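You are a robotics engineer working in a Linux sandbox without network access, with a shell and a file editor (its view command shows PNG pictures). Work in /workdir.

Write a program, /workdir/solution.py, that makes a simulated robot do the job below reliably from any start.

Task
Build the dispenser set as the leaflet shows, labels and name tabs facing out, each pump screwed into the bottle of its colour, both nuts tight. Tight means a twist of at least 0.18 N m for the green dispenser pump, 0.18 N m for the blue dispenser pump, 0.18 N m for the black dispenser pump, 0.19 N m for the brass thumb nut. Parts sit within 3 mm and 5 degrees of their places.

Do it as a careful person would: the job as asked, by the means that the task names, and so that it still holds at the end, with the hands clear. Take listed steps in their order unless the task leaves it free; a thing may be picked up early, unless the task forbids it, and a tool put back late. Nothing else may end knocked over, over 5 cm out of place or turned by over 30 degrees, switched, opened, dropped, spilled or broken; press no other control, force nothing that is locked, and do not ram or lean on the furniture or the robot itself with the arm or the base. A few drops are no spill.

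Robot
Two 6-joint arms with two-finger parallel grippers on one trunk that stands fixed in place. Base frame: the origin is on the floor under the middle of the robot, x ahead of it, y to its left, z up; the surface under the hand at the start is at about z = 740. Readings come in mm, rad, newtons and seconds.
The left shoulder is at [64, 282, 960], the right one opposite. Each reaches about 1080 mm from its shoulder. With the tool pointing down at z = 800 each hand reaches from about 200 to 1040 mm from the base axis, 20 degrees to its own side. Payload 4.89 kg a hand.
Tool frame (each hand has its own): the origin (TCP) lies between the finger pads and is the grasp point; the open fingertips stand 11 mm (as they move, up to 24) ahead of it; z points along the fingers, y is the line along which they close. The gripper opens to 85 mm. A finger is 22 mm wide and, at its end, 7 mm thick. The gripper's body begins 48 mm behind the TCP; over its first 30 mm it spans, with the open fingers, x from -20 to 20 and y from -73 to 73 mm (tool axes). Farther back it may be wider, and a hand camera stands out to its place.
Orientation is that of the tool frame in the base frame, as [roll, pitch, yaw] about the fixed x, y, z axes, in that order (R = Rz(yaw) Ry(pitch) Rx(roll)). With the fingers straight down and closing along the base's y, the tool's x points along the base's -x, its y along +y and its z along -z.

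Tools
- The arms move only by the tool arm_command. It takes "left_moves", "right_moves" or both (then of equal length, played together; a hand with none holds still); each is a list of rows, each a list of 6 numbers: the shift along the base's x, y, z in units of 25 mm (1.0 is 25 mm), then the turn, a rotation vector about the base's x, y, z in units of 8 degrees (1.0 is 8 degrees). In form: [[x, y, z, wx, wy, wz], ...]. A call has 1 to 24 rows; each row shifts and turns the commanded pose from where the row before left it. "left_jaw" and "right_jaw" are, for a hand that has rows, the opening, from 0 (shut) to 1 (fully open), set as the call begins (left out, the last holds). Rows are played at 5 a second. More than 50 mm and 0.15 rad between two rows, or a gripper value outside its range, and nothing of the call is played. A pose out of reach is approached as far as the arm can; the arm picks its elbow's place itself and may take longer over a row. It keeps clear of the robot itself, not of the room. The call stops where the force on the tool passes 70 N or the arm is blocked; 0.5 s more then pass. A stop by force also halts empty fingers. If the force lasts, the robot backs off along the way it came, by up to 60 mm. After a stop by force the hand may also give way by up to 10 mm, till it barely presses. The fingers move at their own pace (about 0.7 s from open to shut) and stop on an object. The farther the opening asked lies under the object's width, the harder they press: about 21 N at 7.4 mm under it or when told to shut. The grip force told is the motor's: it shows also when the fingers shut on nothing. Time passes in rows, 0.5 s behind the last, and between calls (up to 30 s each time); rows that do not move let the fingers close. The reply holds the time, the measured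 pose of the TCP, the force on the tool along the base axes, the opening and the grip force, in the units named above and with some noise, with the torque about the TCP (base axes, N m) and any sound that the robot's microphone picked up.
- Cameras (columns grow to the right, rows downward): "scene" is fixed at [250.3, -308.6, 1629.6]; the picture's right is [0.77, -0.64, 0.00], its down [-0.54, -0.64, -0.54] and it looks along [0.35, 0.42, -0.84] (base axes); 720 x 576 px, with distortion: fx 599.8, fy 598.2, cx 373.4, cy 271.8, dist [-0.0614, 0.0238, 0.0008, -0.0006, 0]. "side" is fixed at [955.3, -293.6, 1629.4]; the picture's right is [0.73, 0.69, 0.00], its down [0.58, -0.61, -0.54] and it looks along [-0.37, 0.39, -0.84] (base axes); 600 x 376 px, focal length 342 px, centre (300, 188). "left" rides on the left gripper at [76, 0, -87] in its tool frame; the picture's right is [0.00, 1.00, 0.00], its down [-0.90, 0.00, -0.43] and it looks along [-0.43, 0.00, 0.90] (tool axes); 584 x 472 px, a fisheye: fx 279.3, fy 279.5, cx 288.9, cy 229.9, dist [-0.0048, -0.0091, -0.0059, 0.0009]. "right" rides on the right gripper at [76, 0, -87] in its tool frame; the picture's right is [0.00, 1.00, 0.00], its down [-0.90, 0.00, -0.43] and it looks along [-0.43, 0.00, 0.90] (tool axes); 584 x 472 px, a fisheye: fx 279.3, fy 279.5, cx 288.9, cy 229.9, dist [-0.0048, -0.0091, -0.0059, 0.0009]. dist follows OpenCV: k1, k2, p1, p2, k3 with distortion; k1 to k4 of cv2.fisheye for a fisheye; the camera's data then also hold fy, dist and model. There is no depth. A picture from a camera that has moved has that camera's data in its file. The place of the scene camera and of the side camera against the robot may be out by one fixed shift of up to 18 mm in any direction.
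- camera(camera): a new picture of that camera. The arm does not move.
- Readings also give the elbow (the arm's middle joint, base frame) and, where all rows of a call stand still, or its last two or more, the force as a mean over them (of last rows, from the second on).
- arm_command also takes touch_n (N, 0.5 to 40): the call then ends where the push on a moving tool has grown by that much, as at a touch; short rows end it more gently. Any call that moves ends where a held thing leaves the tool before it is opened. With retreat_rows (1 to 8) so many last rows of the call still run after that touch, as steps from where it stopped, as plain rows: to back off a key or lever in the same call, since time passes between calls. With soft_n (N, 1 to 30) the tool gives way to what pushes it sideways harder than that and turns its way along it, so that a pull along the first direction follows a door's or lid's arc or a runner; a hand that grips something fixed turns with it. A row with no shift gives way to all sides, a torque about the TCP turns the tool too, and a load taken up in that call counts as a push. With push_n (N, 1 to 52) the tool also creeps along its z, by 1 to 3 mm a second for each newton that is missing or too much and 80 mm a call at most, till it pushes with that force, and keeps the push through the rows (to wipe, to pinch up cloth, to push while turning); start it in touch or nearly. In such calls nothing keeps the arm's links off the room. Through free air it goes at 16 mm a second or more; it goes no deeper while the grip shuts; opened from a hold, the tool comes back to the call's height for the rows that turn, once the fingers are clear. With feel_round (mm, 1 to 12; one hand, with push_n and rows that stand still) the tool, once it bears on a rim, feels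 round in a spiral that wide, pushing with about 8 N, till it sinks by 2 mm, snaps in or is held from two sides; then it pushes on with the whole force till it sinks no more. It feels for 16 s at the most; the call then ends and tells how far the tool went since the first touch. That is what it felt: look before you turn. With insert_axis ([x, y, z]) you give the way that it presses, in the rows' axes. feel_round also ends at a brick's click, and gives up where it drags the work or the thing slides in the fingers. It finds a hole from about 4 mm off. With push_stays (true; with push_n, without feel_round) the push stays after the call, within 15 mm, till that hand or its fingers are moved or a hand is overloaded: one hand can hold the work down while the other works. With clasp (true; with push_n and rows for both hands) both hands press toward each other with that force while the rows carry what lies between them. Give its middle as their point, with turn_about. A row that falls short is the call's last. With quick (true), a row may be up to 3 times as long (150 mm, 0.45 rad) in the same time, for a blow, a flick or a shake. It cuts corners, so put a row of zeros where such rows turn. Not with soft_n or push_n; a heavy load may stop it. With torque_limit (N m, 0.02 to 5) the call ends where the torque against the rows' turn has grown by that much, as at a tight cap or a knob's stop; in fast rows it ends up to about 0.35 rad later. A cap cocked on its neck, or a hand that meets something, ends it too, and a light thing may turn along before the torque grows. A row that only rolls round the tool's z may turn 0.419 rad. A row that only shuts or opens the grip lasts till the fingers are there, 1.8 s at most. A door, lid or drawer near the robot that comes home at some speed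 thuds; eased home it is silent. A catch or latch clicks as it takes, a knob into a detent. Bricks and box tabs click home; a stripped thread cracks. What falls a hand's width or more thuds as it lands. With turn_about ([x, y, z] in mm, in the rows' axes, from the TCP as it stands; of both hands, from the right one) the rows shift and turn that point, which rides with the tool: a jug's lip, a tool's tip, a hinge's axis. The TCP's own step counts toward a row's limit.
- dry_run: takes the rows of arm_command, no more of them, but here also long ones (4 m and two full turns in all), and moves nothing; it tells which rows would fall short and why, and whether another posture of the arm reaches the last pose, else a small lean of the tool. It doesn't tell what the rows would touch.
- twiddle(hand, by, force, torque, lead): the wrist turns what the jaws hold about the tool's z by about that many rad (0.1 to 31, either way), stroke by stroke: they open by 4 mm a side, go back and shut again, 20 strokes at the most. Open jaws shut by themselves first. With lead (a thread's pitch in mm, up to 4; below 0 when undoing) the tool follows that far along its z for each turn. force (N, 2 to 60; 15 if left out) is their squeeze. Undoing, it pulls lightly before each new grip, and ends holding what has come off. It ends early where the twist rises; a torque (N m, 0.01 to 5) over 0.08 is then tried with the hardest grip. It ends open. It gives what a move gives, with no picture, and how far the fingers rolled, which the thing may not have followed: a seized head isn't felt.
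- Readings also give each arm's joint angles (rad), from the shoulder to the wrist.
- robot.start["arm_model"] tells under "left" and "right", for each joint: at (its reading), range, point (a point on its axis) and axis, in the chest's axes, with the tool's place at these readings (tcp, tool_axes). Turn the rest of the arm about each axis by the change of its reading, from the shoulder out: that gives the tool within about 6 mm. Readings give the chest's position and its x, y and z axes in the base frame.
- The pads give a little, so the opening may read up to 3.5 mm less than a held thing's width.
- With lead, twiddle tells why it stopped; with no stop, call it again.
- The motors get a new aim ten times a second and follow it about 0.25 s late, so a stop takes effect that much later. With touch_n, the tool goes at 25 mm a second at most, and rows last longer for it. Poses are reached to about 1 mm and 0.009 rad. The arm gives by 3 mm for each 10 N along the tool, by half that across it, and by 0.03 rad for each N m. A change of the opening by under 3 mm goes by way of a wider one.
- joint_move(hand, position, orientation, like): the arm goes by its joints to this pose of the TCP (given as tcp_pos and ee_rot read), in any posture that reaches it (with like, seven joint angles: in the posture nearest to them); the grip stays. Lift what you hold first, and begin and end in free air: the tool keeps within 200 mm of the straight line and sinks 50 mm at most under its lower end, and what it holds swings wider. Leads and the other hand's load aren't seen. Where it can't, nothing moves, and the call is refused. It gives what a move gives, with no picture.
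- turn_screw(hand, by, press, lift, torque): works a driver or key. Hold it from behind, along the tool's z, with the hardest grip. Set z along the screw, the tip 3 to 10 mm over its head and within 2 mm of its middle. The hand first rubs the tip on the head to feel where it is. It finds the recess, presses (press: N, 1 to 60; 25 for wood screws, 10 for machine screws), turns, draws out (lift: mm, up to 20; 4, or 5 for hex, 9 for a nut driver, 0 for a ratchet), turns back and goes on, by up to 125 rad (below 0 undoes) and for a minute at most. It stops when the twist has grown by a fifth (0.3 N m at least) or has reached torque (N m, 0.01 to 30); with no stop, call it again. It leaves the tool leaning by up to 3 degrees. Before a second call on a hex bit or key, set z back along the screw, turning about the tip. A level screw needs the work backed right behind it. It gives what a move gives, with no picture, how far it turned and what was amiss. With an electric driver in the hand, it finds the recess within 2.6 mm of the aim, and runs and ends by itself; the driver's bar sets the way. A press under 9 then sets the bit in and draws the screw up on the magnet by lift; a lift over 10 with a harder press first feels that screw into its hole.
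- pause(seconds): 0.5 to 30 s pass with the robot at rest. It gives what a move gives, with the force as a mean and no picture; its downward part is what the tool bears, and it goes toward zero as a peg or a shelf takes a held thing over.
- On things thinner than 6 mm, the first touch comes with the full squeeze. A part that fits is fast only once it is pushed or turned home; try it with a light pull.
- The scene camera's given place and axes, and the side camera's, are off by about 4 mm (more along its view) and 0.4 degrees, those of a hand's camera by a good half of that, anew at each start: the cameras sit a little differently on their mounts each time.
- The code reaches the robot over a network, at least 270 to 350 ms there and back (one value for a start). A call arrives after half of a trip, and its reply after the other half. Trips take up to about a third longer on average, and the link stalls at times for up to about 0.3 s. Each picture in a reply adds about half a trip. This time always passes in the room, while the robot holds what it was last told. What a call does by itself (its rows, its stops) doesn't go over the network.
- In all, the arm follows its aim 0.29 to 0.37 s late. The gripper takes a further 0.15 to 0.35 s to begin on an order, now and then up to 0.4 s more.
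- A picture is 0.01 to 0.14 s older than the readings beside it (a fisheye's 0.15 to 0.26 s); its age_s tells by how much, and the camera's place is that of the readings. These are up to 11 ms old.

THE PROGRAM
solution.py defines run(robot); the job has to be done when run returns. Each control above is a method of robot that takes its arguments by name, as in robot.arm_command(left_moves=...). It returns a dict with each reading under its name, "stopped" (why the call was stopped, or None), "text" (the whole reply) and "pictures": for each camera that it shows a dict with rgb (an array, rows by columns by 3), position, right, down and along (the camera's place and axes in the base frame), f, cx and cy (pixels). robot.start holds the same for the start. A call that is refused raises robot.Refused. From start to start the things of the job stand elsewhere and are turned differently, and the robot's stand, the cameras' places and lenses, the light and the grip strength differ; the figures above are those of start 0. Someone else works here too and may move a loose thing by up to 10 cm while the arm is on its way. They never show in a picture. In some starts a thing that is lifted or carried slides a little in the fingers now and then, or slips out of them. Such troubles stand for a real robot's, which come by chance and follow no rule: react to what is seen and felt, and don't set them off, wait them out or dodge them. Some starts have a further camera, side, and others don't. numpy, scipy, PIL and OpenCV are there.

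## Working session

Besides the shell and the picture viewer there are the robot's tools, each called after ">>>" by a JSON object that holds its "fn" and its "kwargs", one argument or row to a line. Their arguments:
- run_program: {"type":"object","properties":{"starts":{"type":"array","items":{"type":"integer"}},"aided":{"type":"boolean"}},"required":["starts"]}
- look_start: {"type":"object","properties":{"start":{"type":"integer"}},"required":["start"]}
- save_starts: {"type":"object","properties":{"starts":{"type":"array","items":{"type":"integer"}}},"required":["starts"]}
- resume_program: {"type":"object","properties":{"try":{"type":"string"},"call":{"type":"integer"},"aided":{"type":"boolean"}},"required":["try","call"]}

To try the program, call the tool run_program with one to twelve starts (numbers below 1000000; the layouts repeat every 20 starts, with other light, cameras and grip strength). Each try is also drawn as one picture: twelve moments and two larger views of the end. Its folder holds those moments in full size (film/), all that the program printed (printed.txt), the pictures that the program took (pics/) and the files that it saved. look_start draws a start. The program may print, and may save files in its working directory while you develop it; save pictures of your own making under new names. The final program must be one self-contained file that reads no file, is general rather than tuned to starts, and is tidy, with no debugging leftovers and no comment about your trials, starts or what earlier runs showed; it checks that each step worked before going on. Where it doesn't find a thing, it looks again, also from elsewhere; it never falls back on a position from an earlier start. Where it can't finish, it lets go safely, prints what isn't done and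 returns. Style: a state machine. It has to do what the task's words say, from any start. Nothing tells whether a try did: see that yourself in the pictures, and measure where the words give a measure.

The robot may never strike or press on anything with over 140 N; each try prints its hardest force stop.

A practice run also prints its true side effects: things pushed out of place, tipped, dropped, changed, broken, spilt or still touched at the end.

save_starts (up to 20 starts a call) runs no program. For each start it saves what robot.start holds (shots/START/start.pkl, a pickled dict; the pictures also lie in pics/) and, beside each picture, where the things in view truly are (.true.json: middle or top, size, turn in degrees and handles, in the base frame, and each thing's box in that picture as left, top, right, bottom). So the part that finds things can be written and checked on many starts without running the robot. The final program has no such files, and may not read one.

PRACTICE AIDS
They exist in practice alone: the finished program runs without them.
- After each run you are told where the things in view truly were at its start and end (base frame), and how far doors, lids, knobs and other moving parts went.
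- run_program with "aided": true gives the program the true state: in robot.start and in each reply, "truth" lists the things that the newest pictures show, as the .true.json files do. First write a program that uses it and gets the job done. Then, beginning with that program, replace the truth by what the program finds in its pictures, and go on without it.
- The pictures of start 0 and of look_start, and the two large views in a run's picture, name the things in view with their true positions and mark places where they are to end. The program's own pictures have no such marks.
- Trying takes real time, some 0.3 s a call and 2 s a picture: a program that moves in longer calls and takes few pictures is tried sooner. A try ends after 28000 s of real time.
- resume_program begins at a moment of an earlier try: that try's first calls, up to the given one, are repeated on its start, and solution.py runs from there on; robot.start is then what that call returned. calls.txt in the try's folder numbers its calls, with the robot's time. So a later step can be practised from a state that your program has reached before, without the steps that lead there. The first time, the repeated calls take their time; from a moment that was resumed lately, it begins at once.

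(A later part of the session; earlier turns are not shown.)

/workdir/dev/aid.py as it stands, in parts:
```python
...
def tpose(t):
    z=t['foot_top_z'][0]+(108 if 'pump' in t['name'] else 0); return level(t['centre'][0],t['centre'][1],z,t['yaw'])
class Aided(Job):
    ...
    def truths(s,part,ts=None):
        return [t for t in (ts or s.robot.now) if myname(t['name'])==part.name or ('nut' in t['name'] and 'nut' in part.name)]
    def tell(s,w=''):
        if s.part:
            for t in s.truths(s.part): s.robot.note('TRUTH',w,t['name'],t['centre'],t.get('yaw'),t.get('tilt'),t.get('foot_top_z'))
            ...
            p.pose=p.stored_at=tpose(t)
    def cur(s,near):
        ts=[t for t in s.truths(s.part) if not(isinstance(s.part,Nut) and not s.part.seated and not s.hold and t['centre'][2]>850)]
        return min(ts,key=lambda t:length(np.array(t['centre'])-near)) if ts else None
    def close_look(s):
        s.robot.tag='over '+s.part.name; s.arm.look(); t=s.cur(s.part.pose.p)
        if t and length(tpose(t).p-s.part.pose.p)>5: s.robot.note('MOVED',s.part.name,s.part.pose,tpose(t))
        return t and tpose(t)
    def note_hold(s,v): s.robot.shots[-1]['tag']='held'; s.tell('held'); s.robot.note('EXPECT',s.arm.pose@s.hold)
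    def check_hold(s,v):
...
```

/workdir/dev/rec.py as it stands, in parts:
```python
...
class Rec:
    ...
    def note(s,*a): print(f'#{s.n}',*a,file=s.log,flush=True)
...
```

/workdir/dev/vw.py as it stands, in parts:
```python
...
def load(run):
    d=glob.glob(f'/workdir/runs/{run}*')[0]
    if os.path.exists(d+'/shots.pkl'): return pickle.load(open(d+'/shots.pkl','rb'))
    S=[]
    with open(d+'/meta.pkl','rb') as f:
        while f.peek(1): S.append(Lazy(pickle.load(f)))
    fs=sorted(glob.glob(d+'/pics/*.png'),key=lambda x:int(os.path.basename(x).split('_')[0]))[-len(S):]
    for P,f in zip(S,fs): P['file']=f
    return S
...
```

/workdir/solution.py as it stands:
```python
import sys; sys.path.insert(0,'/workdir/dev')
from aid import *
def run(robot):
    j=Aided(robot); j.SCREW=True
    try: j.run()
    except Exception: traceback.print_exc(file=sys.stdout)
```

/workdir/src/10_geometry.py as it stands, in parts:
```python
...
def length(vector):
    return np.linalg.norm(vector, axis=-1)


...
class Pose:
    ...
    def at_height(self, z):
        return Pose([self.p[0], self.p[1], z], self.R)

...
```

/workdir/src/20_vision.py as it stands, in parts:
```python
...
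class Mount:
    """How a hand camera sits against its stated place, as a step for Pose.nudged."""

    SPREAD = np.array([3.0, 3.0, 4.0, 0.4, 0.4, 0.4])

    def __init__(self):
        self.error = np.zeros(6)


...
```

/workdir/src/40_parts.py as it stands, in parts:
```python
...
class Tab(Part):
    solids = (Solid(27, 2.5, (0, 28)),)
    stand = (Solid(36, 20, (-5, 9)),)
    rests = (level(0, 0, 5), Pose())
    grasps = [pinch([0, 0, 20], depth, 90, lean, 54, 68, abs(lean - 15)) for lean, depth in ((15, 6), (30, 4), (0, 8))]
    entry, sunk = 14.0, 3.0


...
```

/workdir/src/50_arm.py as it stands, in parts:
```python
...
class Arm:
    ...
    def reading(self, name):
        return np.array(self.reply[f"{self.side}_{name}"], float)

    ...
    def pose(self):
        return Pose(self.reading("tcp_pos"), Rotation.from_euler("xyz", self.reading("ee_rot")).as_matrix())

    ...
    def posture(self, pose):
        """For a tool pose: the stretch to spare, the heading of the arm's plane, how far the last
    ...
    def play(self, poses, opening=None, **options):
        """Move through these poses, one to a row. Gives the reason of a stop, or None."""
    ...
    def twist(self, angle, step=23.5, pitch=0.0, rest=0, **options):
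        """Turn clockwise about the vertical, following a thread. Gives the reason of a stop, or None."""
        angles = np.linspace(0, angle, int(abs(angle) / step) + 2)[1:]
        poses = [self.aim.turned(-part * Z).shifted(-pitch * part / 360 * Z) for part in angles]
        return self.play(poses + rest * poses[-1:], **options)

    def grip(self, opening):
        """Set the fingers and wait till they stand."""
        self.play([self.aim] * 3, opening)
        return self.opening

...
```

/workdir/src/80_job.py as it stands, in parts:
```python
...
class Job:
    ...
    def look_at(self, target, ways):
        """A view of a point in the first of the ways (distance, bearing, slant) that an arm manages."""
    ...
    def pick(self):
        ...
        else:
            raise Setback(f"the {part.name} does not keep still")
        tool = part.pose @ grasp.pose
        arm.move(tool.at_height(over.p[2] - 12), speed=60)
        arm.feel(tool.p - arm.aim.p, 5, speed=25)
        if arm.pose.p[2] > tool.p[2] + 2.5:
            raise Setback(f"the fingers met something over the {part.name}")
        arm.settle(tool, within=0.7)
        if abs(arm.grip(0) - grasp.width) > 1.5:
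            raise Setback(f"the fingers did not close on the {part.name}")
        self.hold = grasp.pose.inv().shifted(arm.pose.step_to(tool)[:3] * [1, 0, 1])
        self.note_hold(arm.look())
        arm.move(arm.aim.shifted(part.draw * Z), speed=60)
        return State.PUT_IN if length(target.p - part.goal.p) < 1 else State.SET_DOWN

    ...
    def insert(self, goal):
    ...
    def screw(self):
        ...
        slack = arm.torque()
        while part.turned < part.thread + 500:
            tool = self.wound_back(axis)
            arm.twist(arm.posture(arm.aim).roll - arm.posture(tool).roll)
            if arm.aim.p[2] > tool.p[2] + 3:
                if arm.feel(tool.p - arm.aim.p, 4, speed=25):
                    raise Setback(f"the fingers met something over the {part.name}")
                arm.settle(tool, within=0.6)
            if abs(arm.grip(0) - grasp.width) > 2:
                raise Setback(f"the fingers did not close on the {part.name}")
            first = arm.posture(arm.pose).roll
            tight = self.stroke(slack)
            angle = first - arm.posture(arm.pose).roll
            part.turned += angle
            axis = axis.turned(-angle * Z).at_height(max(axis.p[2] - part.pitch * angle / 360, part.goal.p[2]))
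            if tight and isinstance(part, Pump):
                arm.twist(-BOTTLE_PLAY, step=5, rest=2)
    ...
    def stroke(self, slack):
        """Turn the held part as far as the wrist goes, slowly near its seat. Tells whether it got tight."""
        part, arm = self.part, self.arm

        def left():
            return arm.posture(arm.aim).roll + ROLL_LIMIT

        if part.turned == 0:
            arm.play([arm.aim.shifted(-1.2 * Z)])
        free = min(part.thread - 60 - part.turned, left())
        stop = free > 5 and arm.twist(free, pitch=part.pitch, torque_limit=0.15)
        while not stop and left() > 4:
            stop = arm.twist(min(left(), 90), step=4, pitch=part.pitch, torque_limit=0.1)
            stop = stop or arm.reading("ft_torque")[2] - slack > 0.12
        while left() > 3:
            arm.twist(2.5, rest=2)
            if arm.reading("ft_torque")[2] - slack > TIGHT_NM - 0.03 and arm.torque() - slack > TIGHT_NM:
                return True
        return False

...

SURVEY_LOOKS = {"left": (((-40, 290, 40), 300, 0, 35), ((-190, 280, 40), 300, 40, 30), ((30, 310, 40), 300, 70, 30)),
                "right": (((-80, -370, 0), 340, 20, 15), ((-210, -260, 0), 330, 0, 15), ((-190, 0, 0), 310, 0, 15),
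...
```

```bash
cd /workdir && cat > dev/lg <<'E'
#!/bin/bash
d=/workdir/runs/$1_start$2; [ -d $d ] || d=$(ls -d /workdir/runs/$1* | head -1)
cat $d/log.txt | grep -v "pump head" | sed -E "s/the force on the tool changed by.*//; s/  */ /g; s/stopped in row ([0-9]+) \([a-z ]*\):/STOP\1/; s/dispenser //; s/ None$//; s/'//g; s/, /,/g; s/\.0([],])/\1/g; s/\[-?[23]\.[0-9]*,-?0[.0-9]*,/[/; s/(left|right)_jaw/jaw/; s/; the commanded.*//"
E
dev/lg 010 1 | grep -E "STATE (PICK|SCREW|REV|FIND)|SETBACK|MOVED|SLID|BASE|SKIP" | awk '{printf "%s; ",$0}'; echo;  dev/lg 010 1 | grep -B1 -E "feel_round" | cut -c1-260;  dev/lg 010 1 | sed -n '/STATE PICK right nut/,/STATE PICK black pump/p' | grep -E "jaw: 0.0|TRUTH" | cut -c1-200 | head -8;  dev/lg 010 1 | sed -n '/STATE SCREW left nut/,/STATE CHECK/p' | cut -c1-170 | tail -18;  dev/lg 010 1 | sed -n '/STATE SCREW green pump/,/STATE CHECK/p' | cut -c1-170 | grep -v "g 0"
```

```text
#59 BASE [684.9,-0.1,739.9] yaw 0.0 tilt 0.0 [array([-0.98,2.36,3.24,-0.18,-0.14,0.01]),array([-0.31,0.77,7.1 ,-0.19,0.09,0.08])]; #59 STATE PICK black bottle 109.0 67; #87 STATE PICK blue bottle 169.3 123; #110 STATE PICK green bottle 221.1 173; #133 STATE PICK locking bar 267.2 206; #157 STATE PICK left nut 314.4 235; #181 STATE SCREW left nut 366.4 271; #266 STATE PICK right nut 541.9 473; #273 SETBACK the fingers did not close on the right nut; #277 STATE FIND right nut 563.8 486; #286 STATE PICK right nut 581.4 495; #292 SETBACK the fingers did not close on the right nut; #296 STATE FIND right nut 598.0 505; #315 SKIP right nut; #315 STATE PICK black pump 638.3 526; #339 STATE SCREW black pump 694.9 562; #390 STATE PICK blue pump 795.7 635; #416 STATE SCREW blue pump 849.4 673; #463 STATE PICK green pump 944.0 740; #485 STATE SCREW green pump 994.1 774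; #530 STATE PICK drip trough 1086.8 842; #553 STATE PICK black name tab 1129.9 868; #575 STATE PICK blue name tab 1175.6 895; #600 STATE PICK green name tab 1219.5 923; #622 STATE REVIEW green name tab 1261.7 948; 
#79 arm l 12 {touch_n: 7} [685.2,-71.9,864.9] [1.572] w 37.3 g 40.6 F [-1.4,0.4,1.1] T [0.04,-0.03,0.01] STOP7 
#80 arm l 3 {push_n: 8,feel_round: 3,insert_axis: [0,0,-1]} [685.9,-70.2,842.9] [1.571] w 37.3 g 41.2 F [-0.2,1.49,5.56] T [0.01,-0.01,0] STOP3 it sank and bears again,or is held from two sides
--
#102 arm l 12 {touch_n: 7} [684.7,0.3,865.1] [1.571] w 37.4 g 40.8 F [-0.7,0.4,2] T [-0.02,0.02,0.02] STOP6 
#103 arm l 3 {push_n: 8,feel_round: 3,insert_axis: [0,0,-1]} [684.3,1.9,843.4] [1.561] w 37.4 g 40.5 F [-0.34,1.63,6.1] T [0,0.02,0.01] STOP3 it sank and bears again,or is held from two sides
#266 TRUTH brass thumb nut [431,-328,747] -21.0 0 [740,754]
#266 TRUTH brass thumb nut [685,128,865] -76.0 0 [858,872]
#273 arm l 3 {jaw: 0.0} [431,-328.2,766.6] [2.261] w 25.1 g 40.9 F [-0.23,-0.01,-0.09] T [0.01,0.02,-0.02] 
#273 TRUTH brass thumb nut [430,-327,747] -29.0 0 [740,754]
#273 TRUTH brass thumb nut [685,128,865] -76.0 0 [858,872]
#275 TRUTH recover brass thumb nut [430,-327,747] -29.0 0 [740,754]
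#275 TRUTH recover brass thumb nut [685,128,865] -76.0 0 [858,872]
#277 TRUTH brass thumb nut [430,-327,747] -29.0 0 [740,754]
#236 arm l 3 [684.8,128.4,881.9] [2.773] w 24.7 g 40.9 F [0.17,0.07,0.32] T [-0.02,0.02,0.03] 
#237 arm l 3 [684.8,128.4,881.9] [2.73] w 24.7 g 41.2 F [0.12,0.47,0.37] T [0.02,0,0.04] 
#238 arm l 3 [684.8,128.4,881.9] [2.686] w 24.7 g 41.4 F [0.19,-0.24,0.11] T [0.05,0.07,0.02] 
#239 arm l 3 [684.8,128.4,881.9] [2.642] w 24.7 g 41.1 F [0.06,-0.12,0.22] T [-0.04,0,0.03] 
#240 arm l 3 [684.8,128.4,881.9] [2.599] w 24.7 g 40.9 F [0.11,-0.24,0.06] T [0.02,-0.04,0.06] 
#241 arm l 3 [684.8,128.4,881.9] [2.555] w 24.7 g 40.7 F [0.2,-0.25,0.16] T [0.03,0.01,0.04] 
#242 arm l 3 [684.8,128.5,881.9] [2.51] w 24.7 g 40.8 F [-0.17,-0.13,-0.14] T [-0.22,-0.02,0] 
#243 arm l 3 [684.8,128.5,881.9] [2.468] w 24.7 g 40.6 F [-0.07,0.02,0.33] T [-0.16,0,0.05] 
#244 arm l 3 [684.8,128.5,881.9] [2.424] w 24.7 g 40.7 F [0.18,0.06,0.61] T [-0.06,0.21,0.05] 
#245 arm l 3 [684.8,128.5,881.9] [2.384] w 24.7 g 40.8 F [-0.18,-0.08,0.76] T [-0.06,-0.12,0.18] 
#246 arm l 3 [684.8,128.5,881.9] [2.344] w 24.7 g 40.4 F [0.27,-0.22,0.78] T [-0.14,0.08,0.03] 
#247 arm l 3 [684.9,128.5,881.9] [2.297] w 24.7 g 40.6 F [-0.01,-0.34,-0.09] T [-0.02,0.09,0.3] 
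#251 arm l 3 [684.9,128.5,881.9] [2.259] w 24.7 g 40.5 F [-0.01,-0.1,1.32] T [0,0.07,0.26] 
#255 arm l 3 [684.8,128.5,881.9] [2.213] w 25.4 g 41.0 F [2.31,1.2,0.24] T [0.1,-0.04,0.35] 
#259 arm l 3 [684.8,128.5,881.9] [2.176] w 25.4 g 40.8 F [2.73,1.67,0.4] T [0.02,0.06,0.46] 
#263 arm l 3 {jaw: 0.44} [684.5,128.3,881.9] [2.161] w 36.9 g 0.1 F [0.8,0.42,-0.1] T [-0.03,0.02,0.02] 
#264 arm l 5 [684.4,128.4,917.1] [2.161] w 36.9 g 0.0 F [-0.2,0,-0.2] T [-0.02,-0.03,0.02] 
#264 STATE CHECK left nut 540.5 471
#485 STATE SCREW green pump 994.1 774
#485 TRUTH green pump [685,71,822] 84.0 0 [758,887]
#492 arm r 3 {jaw: 0.0} [685.3,71.5,891.9] [-1.676] w 28.0 g 40.6 F [-0.06,-0.13,0.22] T [-0.02,-0.02,0.01] 
#493 arm r 1 [685.2,71.5,891.8] [-1.676] w 28.0 g 40.8 F [-0.3,0.2,2.4] T [0.02,0.02,0.01] 
#494 arm r 10 {torque_limit: 0.15} [685.2,71.8,890.2] [0.672] w 28.0 g 41.0 F [-1.3,2,2.9] T [0.25,0.18,0.06] 
#500 arm r 3 {jaw: 0.0} [684.8,72.4,890.8] [-2.463] w 28.1 g 40.2 F [0.21,-0.02,0.22] T [0.02,-0.04,0.01] 
#501 arm r 8 {torque_limit: 0.15} [684.1,72.7,889.3] [0.677] w 28.1 g 40.6 F [0.6,-0.7,0.6] T [-0.1,-0.08,0] 
#506 arm r 3 {jaw: 0.0} [684.7,72,888.5] [-2.475] w 28.1 g 40.6 F [0,0.2,0.04] T [0,-0.02,-0.01] 
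#507 arm r 3 {torque_limit: 0.15} [684,72.1,887.9] [2.691] w 28.1 g 40.5 F [1.1,1.1,0.7] T [0.01,0.01,0.04] 
#508 arm r 23 {torque_limit: 0.1} [684.7,71.9,888.5] [1.379] w 28.1 g 40.8 F [-0.9,-0.2,-0.8] T [0.03,0,0.01] STOP21 the torque grew by the amount asked
#509 arm r 3 [684.7,71.9,888.4] [1.346] w 28.1 g 41.1 F [0.42,0.25,0.1] T [0.02,0.01,0.06] 
#510 arm r 3 [684.8,71.9,888.6] [1.305] w 28.1 g 40.1 F [-0.06,0.05,0.01] T [0.04,0.01,0.14] 
#511 arm r 3 [684.8,71.9,888.9] [1.262] w 28.1 g 41.2 F [0.44,-0.2,-0.13] T [0.03,-0.01,0.17] 
#512 arm r 3 [684.9,71.9,889] [1.218] w 28.1 g 40.1 F [-0.31,0.19,0.03] T [-0.01,0.03,0.26] 
#513 arm r 3 [684.9,71.9,889.1] [1.171] w 28.1 g 40.9 F [0.17,0.07,-0.08] T [-0.02,0.02,0.15] 
#514 arm r 3 [684.9,71.9,889.1] [1.135] w 28.1 g 40.5 F [0.06,0.08,-0.21] T [0.03,-0.01,0.23] 
#515 arm r 3 [684.8,71.9,888.9] [1.089] w 28.1 g 40.9 F [0.04,0.28,1.71] T [0,-0.02,0.31] 
#519 arm r 3 [684.7,71.9,888.4] [1.047] w 28.1 g 40.9 F [0.21,0.21,0.27] T [-0.01,-0.01,0.33] 
#523 arm r 8 [684.3,71.6,887.6] [1.489] w 28.1 g 41.2 F [0.16,-0.17,0.18] T [0,0,0.04] 
#525 STATE CHECK green pump 1078.4 837
```

View /workdir/runs/010_start1/film.png

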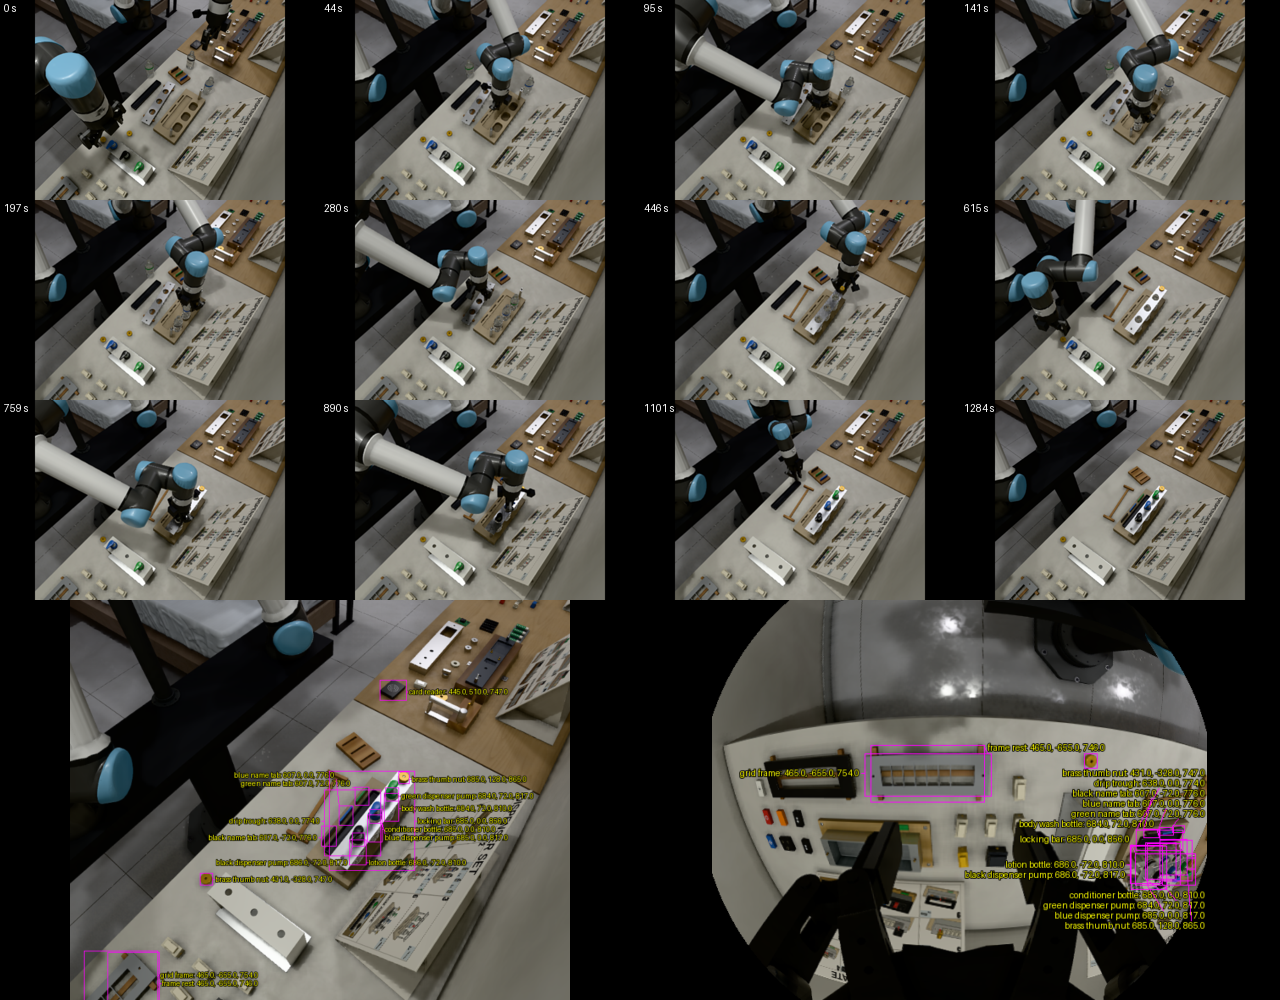

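```bash
cd /workdir && dev/lg 010 1 | sed -n '/STATE PUT_IN left nut/,/^#222/p' | cut -c1-190 | grep -vE "g 0|431|shot"; dev/lg 010 12 | cut -c1-150;  dev/lg 010 1 | grep -E "EXPECT|TRUTH (held|hover)" | grep -v 431 | cut -d' ' -f2- | sed 's/TRUTH //;s/EXPECT//' | paste - - | cut -c1-170
```

```text
#169 STATE PUT_IN left nut 343.3 251
#169 TRUTH brass thumb nut [512,-228,769] -96.0 0 [762,776]
#170 arm l 24 [592.2,76.9,905.9] [2.873] w 26.7 g 40.8 F [0,0.8,-0.4] T [0.01,0,0] 
#171 arm l 8 [686,128.1,903.4] [2.964] w 26.7 g 41.0 F [0.2,-0.1,0.1] T [0,0,0.03] 
#173 TRUTH hover brass thumb nut [686,128,885] -60.0 0 [878,892]
#173 EXPECT [686,128.1,878.1] yaw -60.2 tilt 0.5
#174 arm l 1 [685.8,128,899.4] [2.964] w 26.7 g 40.8 F [-0.4,-0.2,-0.9] T [0.02,-0.02,0] 
#175 arm l 3 [684.9,127.3,898.8] [2.964] w 26.7 g 40.7 F [0.2,-0.4,-0.8] T [0.02,0.02,0.03] 
#176 arm l 3 [685,127.4,899.1] [2.964] w 26.7 g 40.6 F [0.4,0.1,0] T [-0.03,0.02,0] 
#177 arm l 7 {touch_n: 7} [685.2,128.4,888.9] [2.964] w 26.7 g 40.8 F [-0.1,0.4,-0.1] T [0.02,-0.03,-0.01] STOP6 
#179 STATE CHECK left nut 365.1 269
#179 TRUTH brass thumb nut [685,128,871] -60.0 0 [864,878]
#181 TRUTH check brass thumb nut [685,128,871] -60.0 0 [864,878]
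#181 STATE SCREW left nut 366.4 271
#181 TRUTH brass thumb nut [685,128,871] -60.0 0 [864,878]
#189 arm l 3 {jaw: 0.0} [685.2,128.3,891.5] [-0.527] w 26.0 g 40.6 F [0.78,1.41,0.25] T [-0.02,0,-0.05] 
#190 arm l 1 [684.8,128.2,891.5] [-0.532] w 25.6 g 40.7 F [1.8,3.4,2.7] T [0.05,-0.03,-0.24] 
#191 arm l 15 {torque_limit: 0.15} [685.5,128.4,890.6] [-0.058] w 25.4 g 40.4 F [1.8,3,5.5] T [0.01,0.06,0.03] 
#194 arm l 3 {jaw: 0.0} [685.1,128,887.8] [-0.574] w 26.9 g 40.8 F [0.43,0.58,0.23] T [0.03,0,0.02] 
#195 arm l 15 {torque_limit: 0.15} [685.2,128.4,887.1] [-0.061] w 26.9 g 40.9 F [-1,0.1,2.5] T [0.01,0.02,0.01] 
#198 arm l 3 {jaw: 0.0} [685.9,127.6,886.7] [-0.59] w 26.3 g 41.1 F [-0.49,-0.56,0.15] T [-0.03,-0.03,-0.03] 
#199 arm l 15 {torque_limit: 0.15} [685.8,128.2,885.8] [-0.063] w 26.3 g 40.8 F [3.4,0.7,0.1] T [-0.05,-0.02,0.03] 
#202 arm l 3 {jaw: 0.0} [684.9,128.4,885.5] [-0.588] w 25.1 g 41.1 F [-0.18,-0.2,-0.02] T [0.01,0.04,-0.02] 
#203 arm l 15 {torque_limit: 0.15} [684.7,128.4,884.4] [-0.063] w 25.1 g 40.6 F [-1.3,0.5,3] T [-0.02,0,0.03] 
#206 arm l 3 {jaw: 0.0} [685.1,128.1,884] [-0.581] w 26.8 g 40.9 F [0.16,0.45,0.28] T [0.04,0.03,-0.03] 
#207 arm l 15 {torque_limit: 0.15} [685.3,128.2,883] [-0.061] w 26.8 g 40.8 F [2.8,1.1,1.3] T [0.08,0.04,0.03] 
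#210 arm l 3 {jaw: 0.0} [685.3,128,881.9] [-0.588] w 26.5 g 40.8 F [0.27,0.31,0.04] T [0.02,-0.02,0.01] 
#211 arm l 15 {torque_limit: 0.15} [684.9,128.2,881.9] [-0.063] w 25.8 g 40.1 F [2.7,1.7,2.7] T [0.03,-0.02,0.01] 
#214 arm l 3 {jaw: 0.0} [685.3,128.1,882] [-0.588] w 25.7 g 40.7 F [0.17,0.64,1.94] T [0.03,0,-0.04] 
#215 arm l 5 {torque_limit: 0.15} [684.8,128.1,881.9] [-2.616] w 24.7 g 40.8 F [0.2,0.6,5.4] T [-0.01,0.05,0.03] 
#216 arm l 23 {torque_limit: 0.1} [684.7,128.1,881.9] [-2.649] w 24.7 g 41.1 F [0.9,-0.9,0.6] T [0.03,-0.02,-0.05] STOP3 the torque grew by the amount asked
#217 arm l 3 [684.7,128.1,881.9] [-2.679] w 24.7 g 40.6 F [0.31,-0.07,0.17] T [-0.01,-0.02,-0.04] 
#218 arm l 3 [684.7,128.1,881.9] [-2.726] w 24.7 g 40.5 F [-2.72,-1.27,0.16] T [0.01,-0.04,0.05] 
#219 arm l 3 [684.7,128.1,881.9] [-2.77] w 24.7 g 40.6 F [-0.3,-0.14,-2.28] T [0,0,0.05] 
#220 arm l 3 [684.7,128.1,881.9] [-2.811] w 24.7 g 41.0 F [-0.52,0.06,-0.44] T [-0.03,0.01,0.06] 
#221 arm l 3 [684.7,128.2,881.9] [-2.857] w 24.7 g 40.3 F [-2.42,-1.32,0.17] T [-0.03,-0.02,0.03] 
#222 arm l 3 [684.7,128.2,881.9] [-2.901] w 24.7 g 40.8 F [-0.4,-0.64,0.33] T [0.03,0.03,0.06] 
#0 STATE SURVEY 0.0 0
#2 shot 0 left SURVEY 
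#4 shot 1 right SURVEY 
#5 arm r 10 [378.7,-599.9,1081] [3.141] w 85.3 g 0.0 F [-0.3,0.5,-0.3] T [-0.02,0,0] 
#6 arm l 8 {jaw: 1.0} [722.2,235,971.3] [3.14] w 85.1 g 0.0 F [-0.7,-0.4,0.3] T [0,0,-0.02] 
#8 shot 2 left SURVEY 
#9 arm l 9 {jaw: 1.0} [601.5,190.4,975.1] [-2.441] w 85.1 g 0.1 F [1,-0.1,0.2] T [-0.01,0,-0.01] 
#11 shot 3 left SURVEY 
#12 arm l 9 {jaw: 1.0} [843.8,205.7,974.6] [-1.918] w 85.1 g 0.0 F [-0.4,1,-0.9] T [0,0,0] 
#14 shot 4 left SURVEY 
#14 SETBACK the left hand has no clear way
#14 STATE RECOVER 22.0 17
held lotion bottle [514,315,804] -3.0 0 [740,868]	 [513.7,315.1,740] yaw -2.9 tilt 0.2
hover lotion bottle [685,-70,846] -90.0 0 [782,910]	 [685.6,-70.1,781.7] yaw -90.0 tilt 0.2
held conditioner bottle [691,213,804] -123.0 0 [740,868]	 [691,213.1,740] yaw -123.0 tilt 0.1
hover conditioner bottle [685,0,847] -90.0 0 [783,912]	 [684.7,0.5,783.4] yaw -90.0 tilt 0.1
held body wash bottle [362,116,804] -117.0 0 [740,868]	 [361.7,115.3,740] yaw -116.9 tilt 0.2
hover body wash bottle [684,73,846] -90.0 0 [782,910]	 [683.5,72.7,781.8] yaw -90.0 tilt 0.2
held locking bar [520,-1,756] -82.0 0 [754,758]	 [519.8,-1.1,754] yaw -82.3 tilt 0.1
hover locking bar [686,0,883] -90.0 0 [881,886]	 [686.2,0.7,881.3] yaw -89.8 tilt 0.2
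held brass thumb nut [512,-229,747] -96.0 0 [740,754]	 [512.5,-228.6,740] yaw -96.1 tilt 0.0
hover brass thumb nut [686,128,885] -60.0 0 [878,892]	 [686,128.1,878.1] yaw -60.2 tilt 0.5
held black pump [610,-327,811] -89.0 0 [747,876]	 [610.1,-327,855] yaw -89.1 tilt 0.3
hover black pump [685,-71,951] 84.0 0 [886,1015]	 [684.5,-71.3,994.6] yaw 83.9 tilt 0.1
held blue pump [540,-328,811] -89.0 0 [747,876]	 [539.9,-328,855] yaw -88.8 tilt 0.2
hover blue pump [684,0,952] 84.0 0 [887,1016]	 [684.4,-0.3,995.4] yaw 84.0 tilt 0.3
held green pump [680,-326,811] -89.0 0 [747,876]	 [680.3,-326.1,855] yaw -88.7 tilt 0.1
hover green pump [685,70,953] 83.0 0 [888,1017]	 [685.2,70.3,996.2] yaw 83.7 tilt 0.3
held drip trough [432,-3,748] -91.0 0 [740,756]	 [433.5,-3,739.9] yaw -90.9 tilt 0.4
hover drip trough [636,0,791] -90.0 1 [781,801]	 [637,0.1,784.4] yaw -90.3 tilt 0.2
held black name tab [462,228,759] -104.0 0 [745,773]	 [462.2,227.4,745] yaw -103.8 tilt 0.2
hover black name tab [607,-72,796] -90.0 0 [782,810]	 [607.6,-72.5,781.8] yaw -89.8 tilt 0.1
held blue name tab [539,207,759] -104.0 0 [745,773]	 [538.9,207.5,745] yaw -103.9 tilt 0.1
hover blue name tab [608,1,795] -90.0 0 [781,809]	 [607.8,1.3,781.1] yaw -90.0 tilt 0.0
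held green name tab [501,218,759] -104.0 0 [745,773]	 [500.8,217.9,745] yaw -104.0 tilt 0.2
hover green name tab [607,72,794] -90.0 0 [780,809]	 [607.1,71.7,780.5] yaw -90.0 tilt 0.4
```

```bash
cd /workdir && python3 - <<'E'
import re
s=open('dev/vw.py').read()
s=s.replace("d=glob.glob(f'/workdir/runs/{run}*')[0]","d=(glob.glob(f'/workdir/runs/{run}') or glob.glob(f'/workdir/runs/{run}*'))[0]")
open('dev/vw.py','w').write(s)
E
python3 -c "
import sys; sys.path.insert(0,'dev')
from vw import *
print([(i,P['cam'][0],P['tag']) for i,P in enumerate(load('010_start1'))][19:36])"; python3 dev/vw.py 010_start1 2,3,4,24,25,26,29,30,33 3
```

```text
[(19, 'l', 'over black bottle'), (20, 'l', 'over black bottle'), (21, 'l', 'PUT_IN black bottle'), (22, 'l', 'CHECK black bottle'), (23, 'l', 'front black bottle'), (24, 'l', 'over blue bottle'), (25, 'l', 'over blue bottle'), (26, 'l', 'PUT_IN blue bottle'), (27, 'l', 'CHECK blue bottle'), (28, 'l', 'front blue bottle'), (29, 'l', 'over green bottle'), (30, 'l', 'over green bottle'), (31, 'l', 'PUT_IN green bottle'), (32, 'l', 'CHECK green bottle'), (33, 'l', 'front green bottle'), (34, 'r', 'over locking bar'), (35, 'r', 'over locking bar')]
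```

View /workdir/v/a.png

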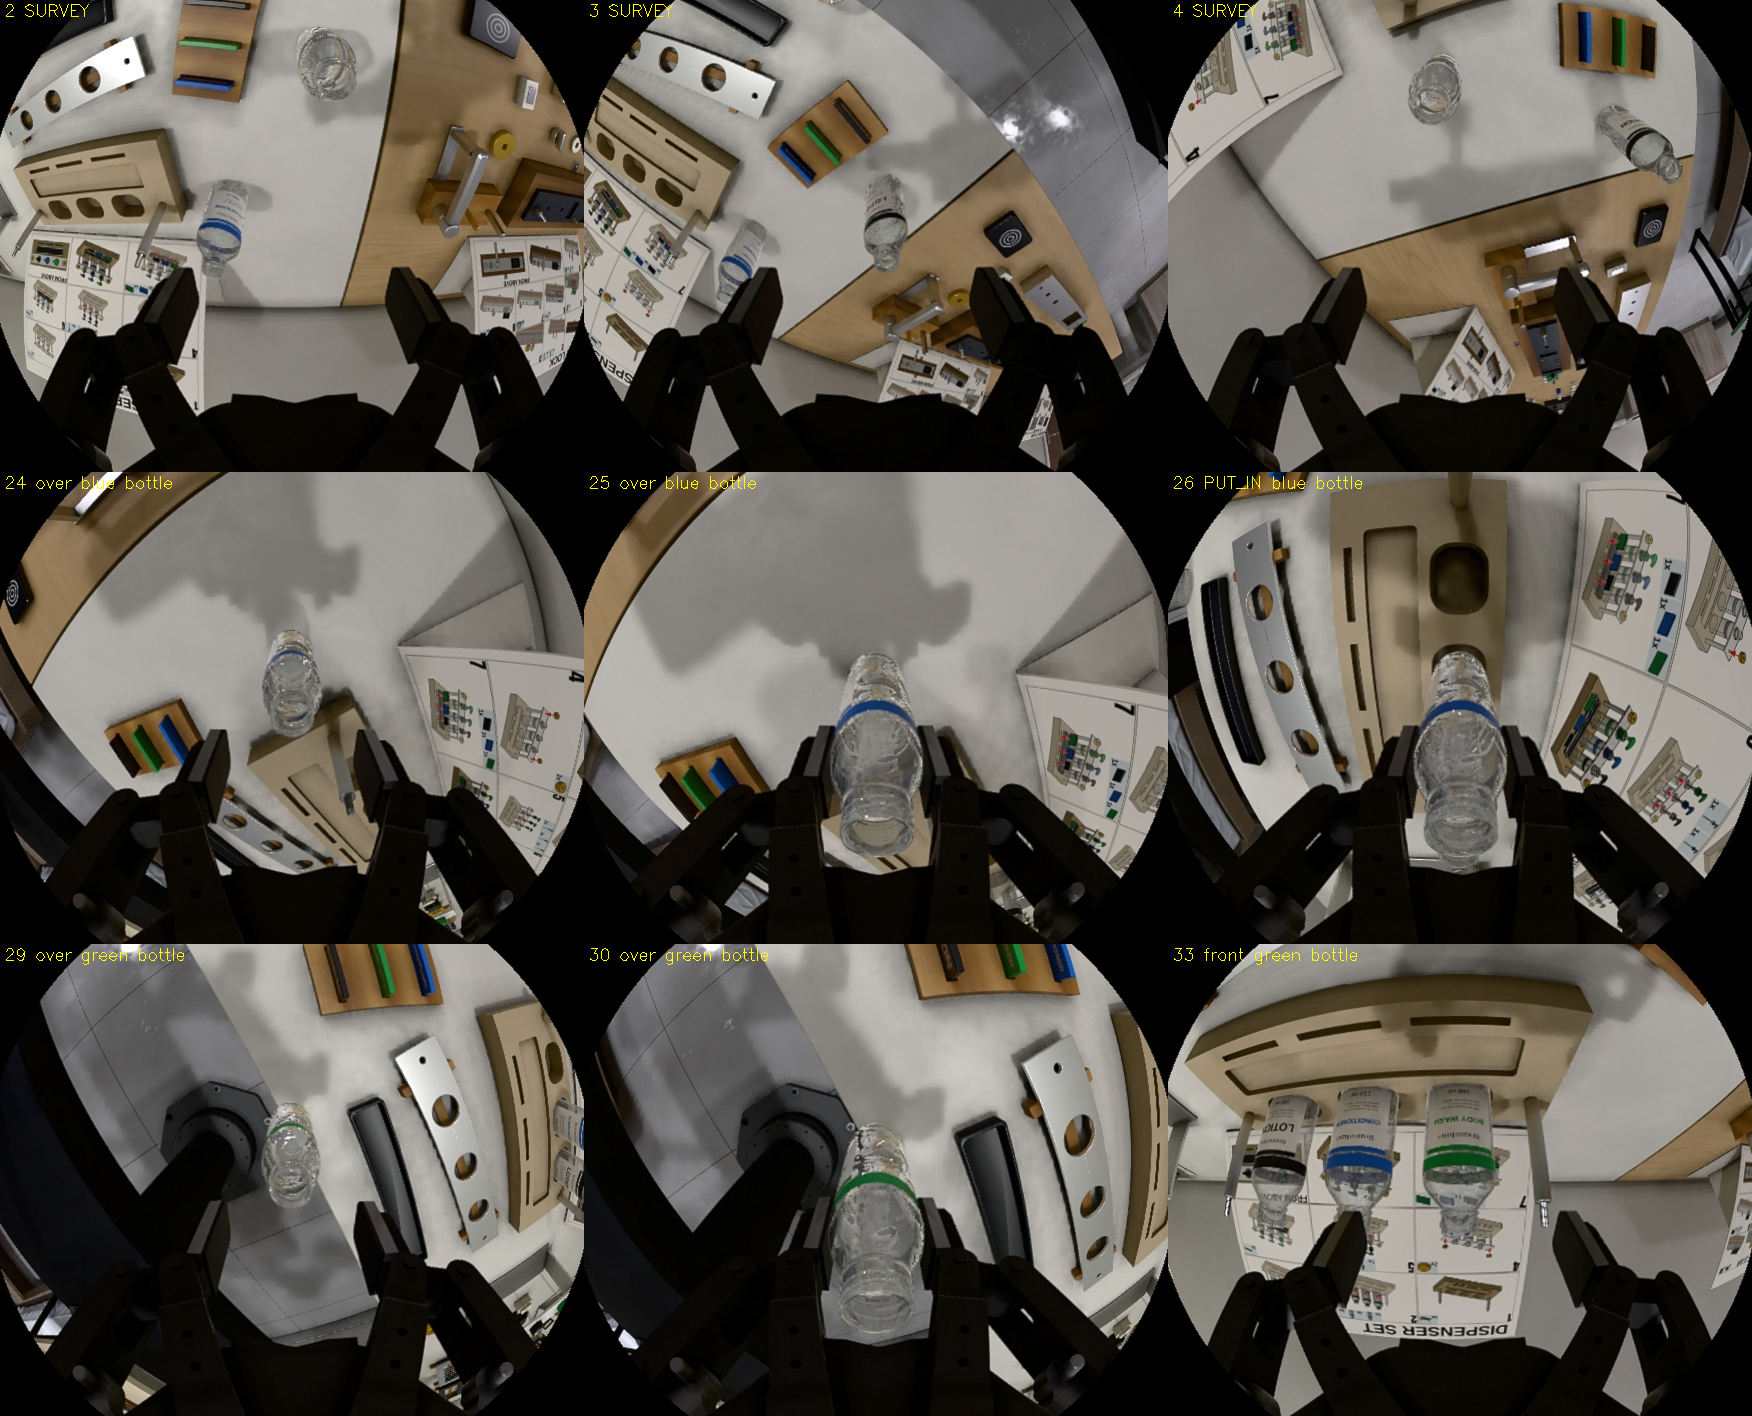

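```bash
cd /workdir && cat > dev/ed.py <<'E'
import glob
def F(n): return glob.glob(f'/workdir/src/{n}*')[0] if isinstance(n,int) else '/workdir/'+n
def sub(n,a,b):
    f=F(n); s=open(f).read(); assert a in s,(f,a); open(f,'w').write(s.replace(a,b))
def between(n,a,b,new):
    f=F(n); s=open(f).read(); i=s.index(a); j=s.index(b,i+1) if b else len(s); open(f,'w').write(s[:i]+new+s[j:])
E
cd dev && python3 - <<'E'
from ed import *
between(80,'SURVEY_LOOKS = {','def run(robot)','''SURVEY_LOOKS = {"left": (((-90, 300, 70), 300, 0, 42), ((-250, 240, 70), 300, -135, 40),
                         ((-190, 290, 70), 300, 75, 42), ((-10, 310, 70), 300, 85, 42)),
                "right": (((-80, -370, 0), 340, 20, 15), ((-210, -260, 0), 330, 0, 15), ((-190, 0, 0), 310, 0, 15),
                          ((-60, -280, 60), 280, -70, 25))}
BASE_LOOKS = ((-30, 60, 230, 35, 10), (-30, 0, 170, 0, 25), (-45, 0, 80, 75, 0), (-45, 0, 80, 0, 0), (-45, 0, 80, -75, 0))


''')
sub(20,"[3.0, 3.0, 4.0, 0.4","[3.0, 3.0, 6.0, 0.4")
sub(80,"abs(arm.grip(0) - grasp.width) > 1.5:","not -3.6 < arm.grip(0) - grasp.width < 2 or arm.opening < 1:")
sub(80,"abs(arm.grip(0) - grasp.width) > 2:","not -3.6 < arm.grip(grasp.width - 9) - grasp.width < 2:")
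sub(80,'''            if not -3.6 < arm.grip(grasp.width - 9)''','''            else:
                arm.play([arm.aim.at_height(tool.p[2])])
            if not -3.6 < arm.grip(grasp.width - 9)''')
between(80,'        free = min(part.thread','        while left() > 3:','''        end = arm.posture(arm.aim).roll - (part.thread - 70 - part.turned)
        while left() > 4:
            free = min(arm.posture(arm.aim).roll - end, left())
            if free > 5:
                arm.twist(free, pitch=part.pitch, rest=2, torque_limit=0.15)
            else:
                arm.twist(min(left(), 60), step=3, pitch=part.pitch, rest=2, torque_limit=0.1)
            if arm.reply["stopped"] and left() > 7:
                arm.twist(4, step=2.1, rest=2)
            if arm.reading("ft_torque")[2] - slack > 0.1:
                break
''')
sub(40,"((15, 6), (30, 4), (0, 8))","((15, 6), (22, 5), (30, 4), (0, 8))")
sub('dev/aid.py',"    def cur(s,near):",'''    def pick(s):
        p=s.part
        if isinstance(p,Bottle):
            s.robot.tag='round '+p.name
            for b in (-90,0,90): s.look_at(p.pose.at([0,0,75]),[(d,b*k,sl) for k in (1,.7,.4) for d,sl in((200,40),(240,35))]); s.tell('round')
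            t=s.cur(p.pose.p)
            if t and length(tpose(t).p-p.pose.p)>5: s.robot.note('MOVED early',p.name,p.pose,tpose(t)); p.pose=tpose(t)
            for q in s.bench.parts[:3]:
                for t in s.truths(q):
                    if q.pose and not q.seated and length(tpose(t).p-q.pose.p)>5: s.robot.note('MOVED other',q.name,q.pose,tpose(t)); q.pose=tpose(t)
        return super().pick()
    def cur(s,near):''')
sub('dev/aid.py',"        return t and tpose(t)\n","        s.robot.tag='held '+s.part.name\n        return t and tpose(t)\n")
sub('dev/aid.py',"s.robot.shots[-1]['tag']='held'; ","")
E
cd .. && sed -i 's/j.SCREW=True/j.SCREW=False/' solution.py
```

```text
(no output)
```

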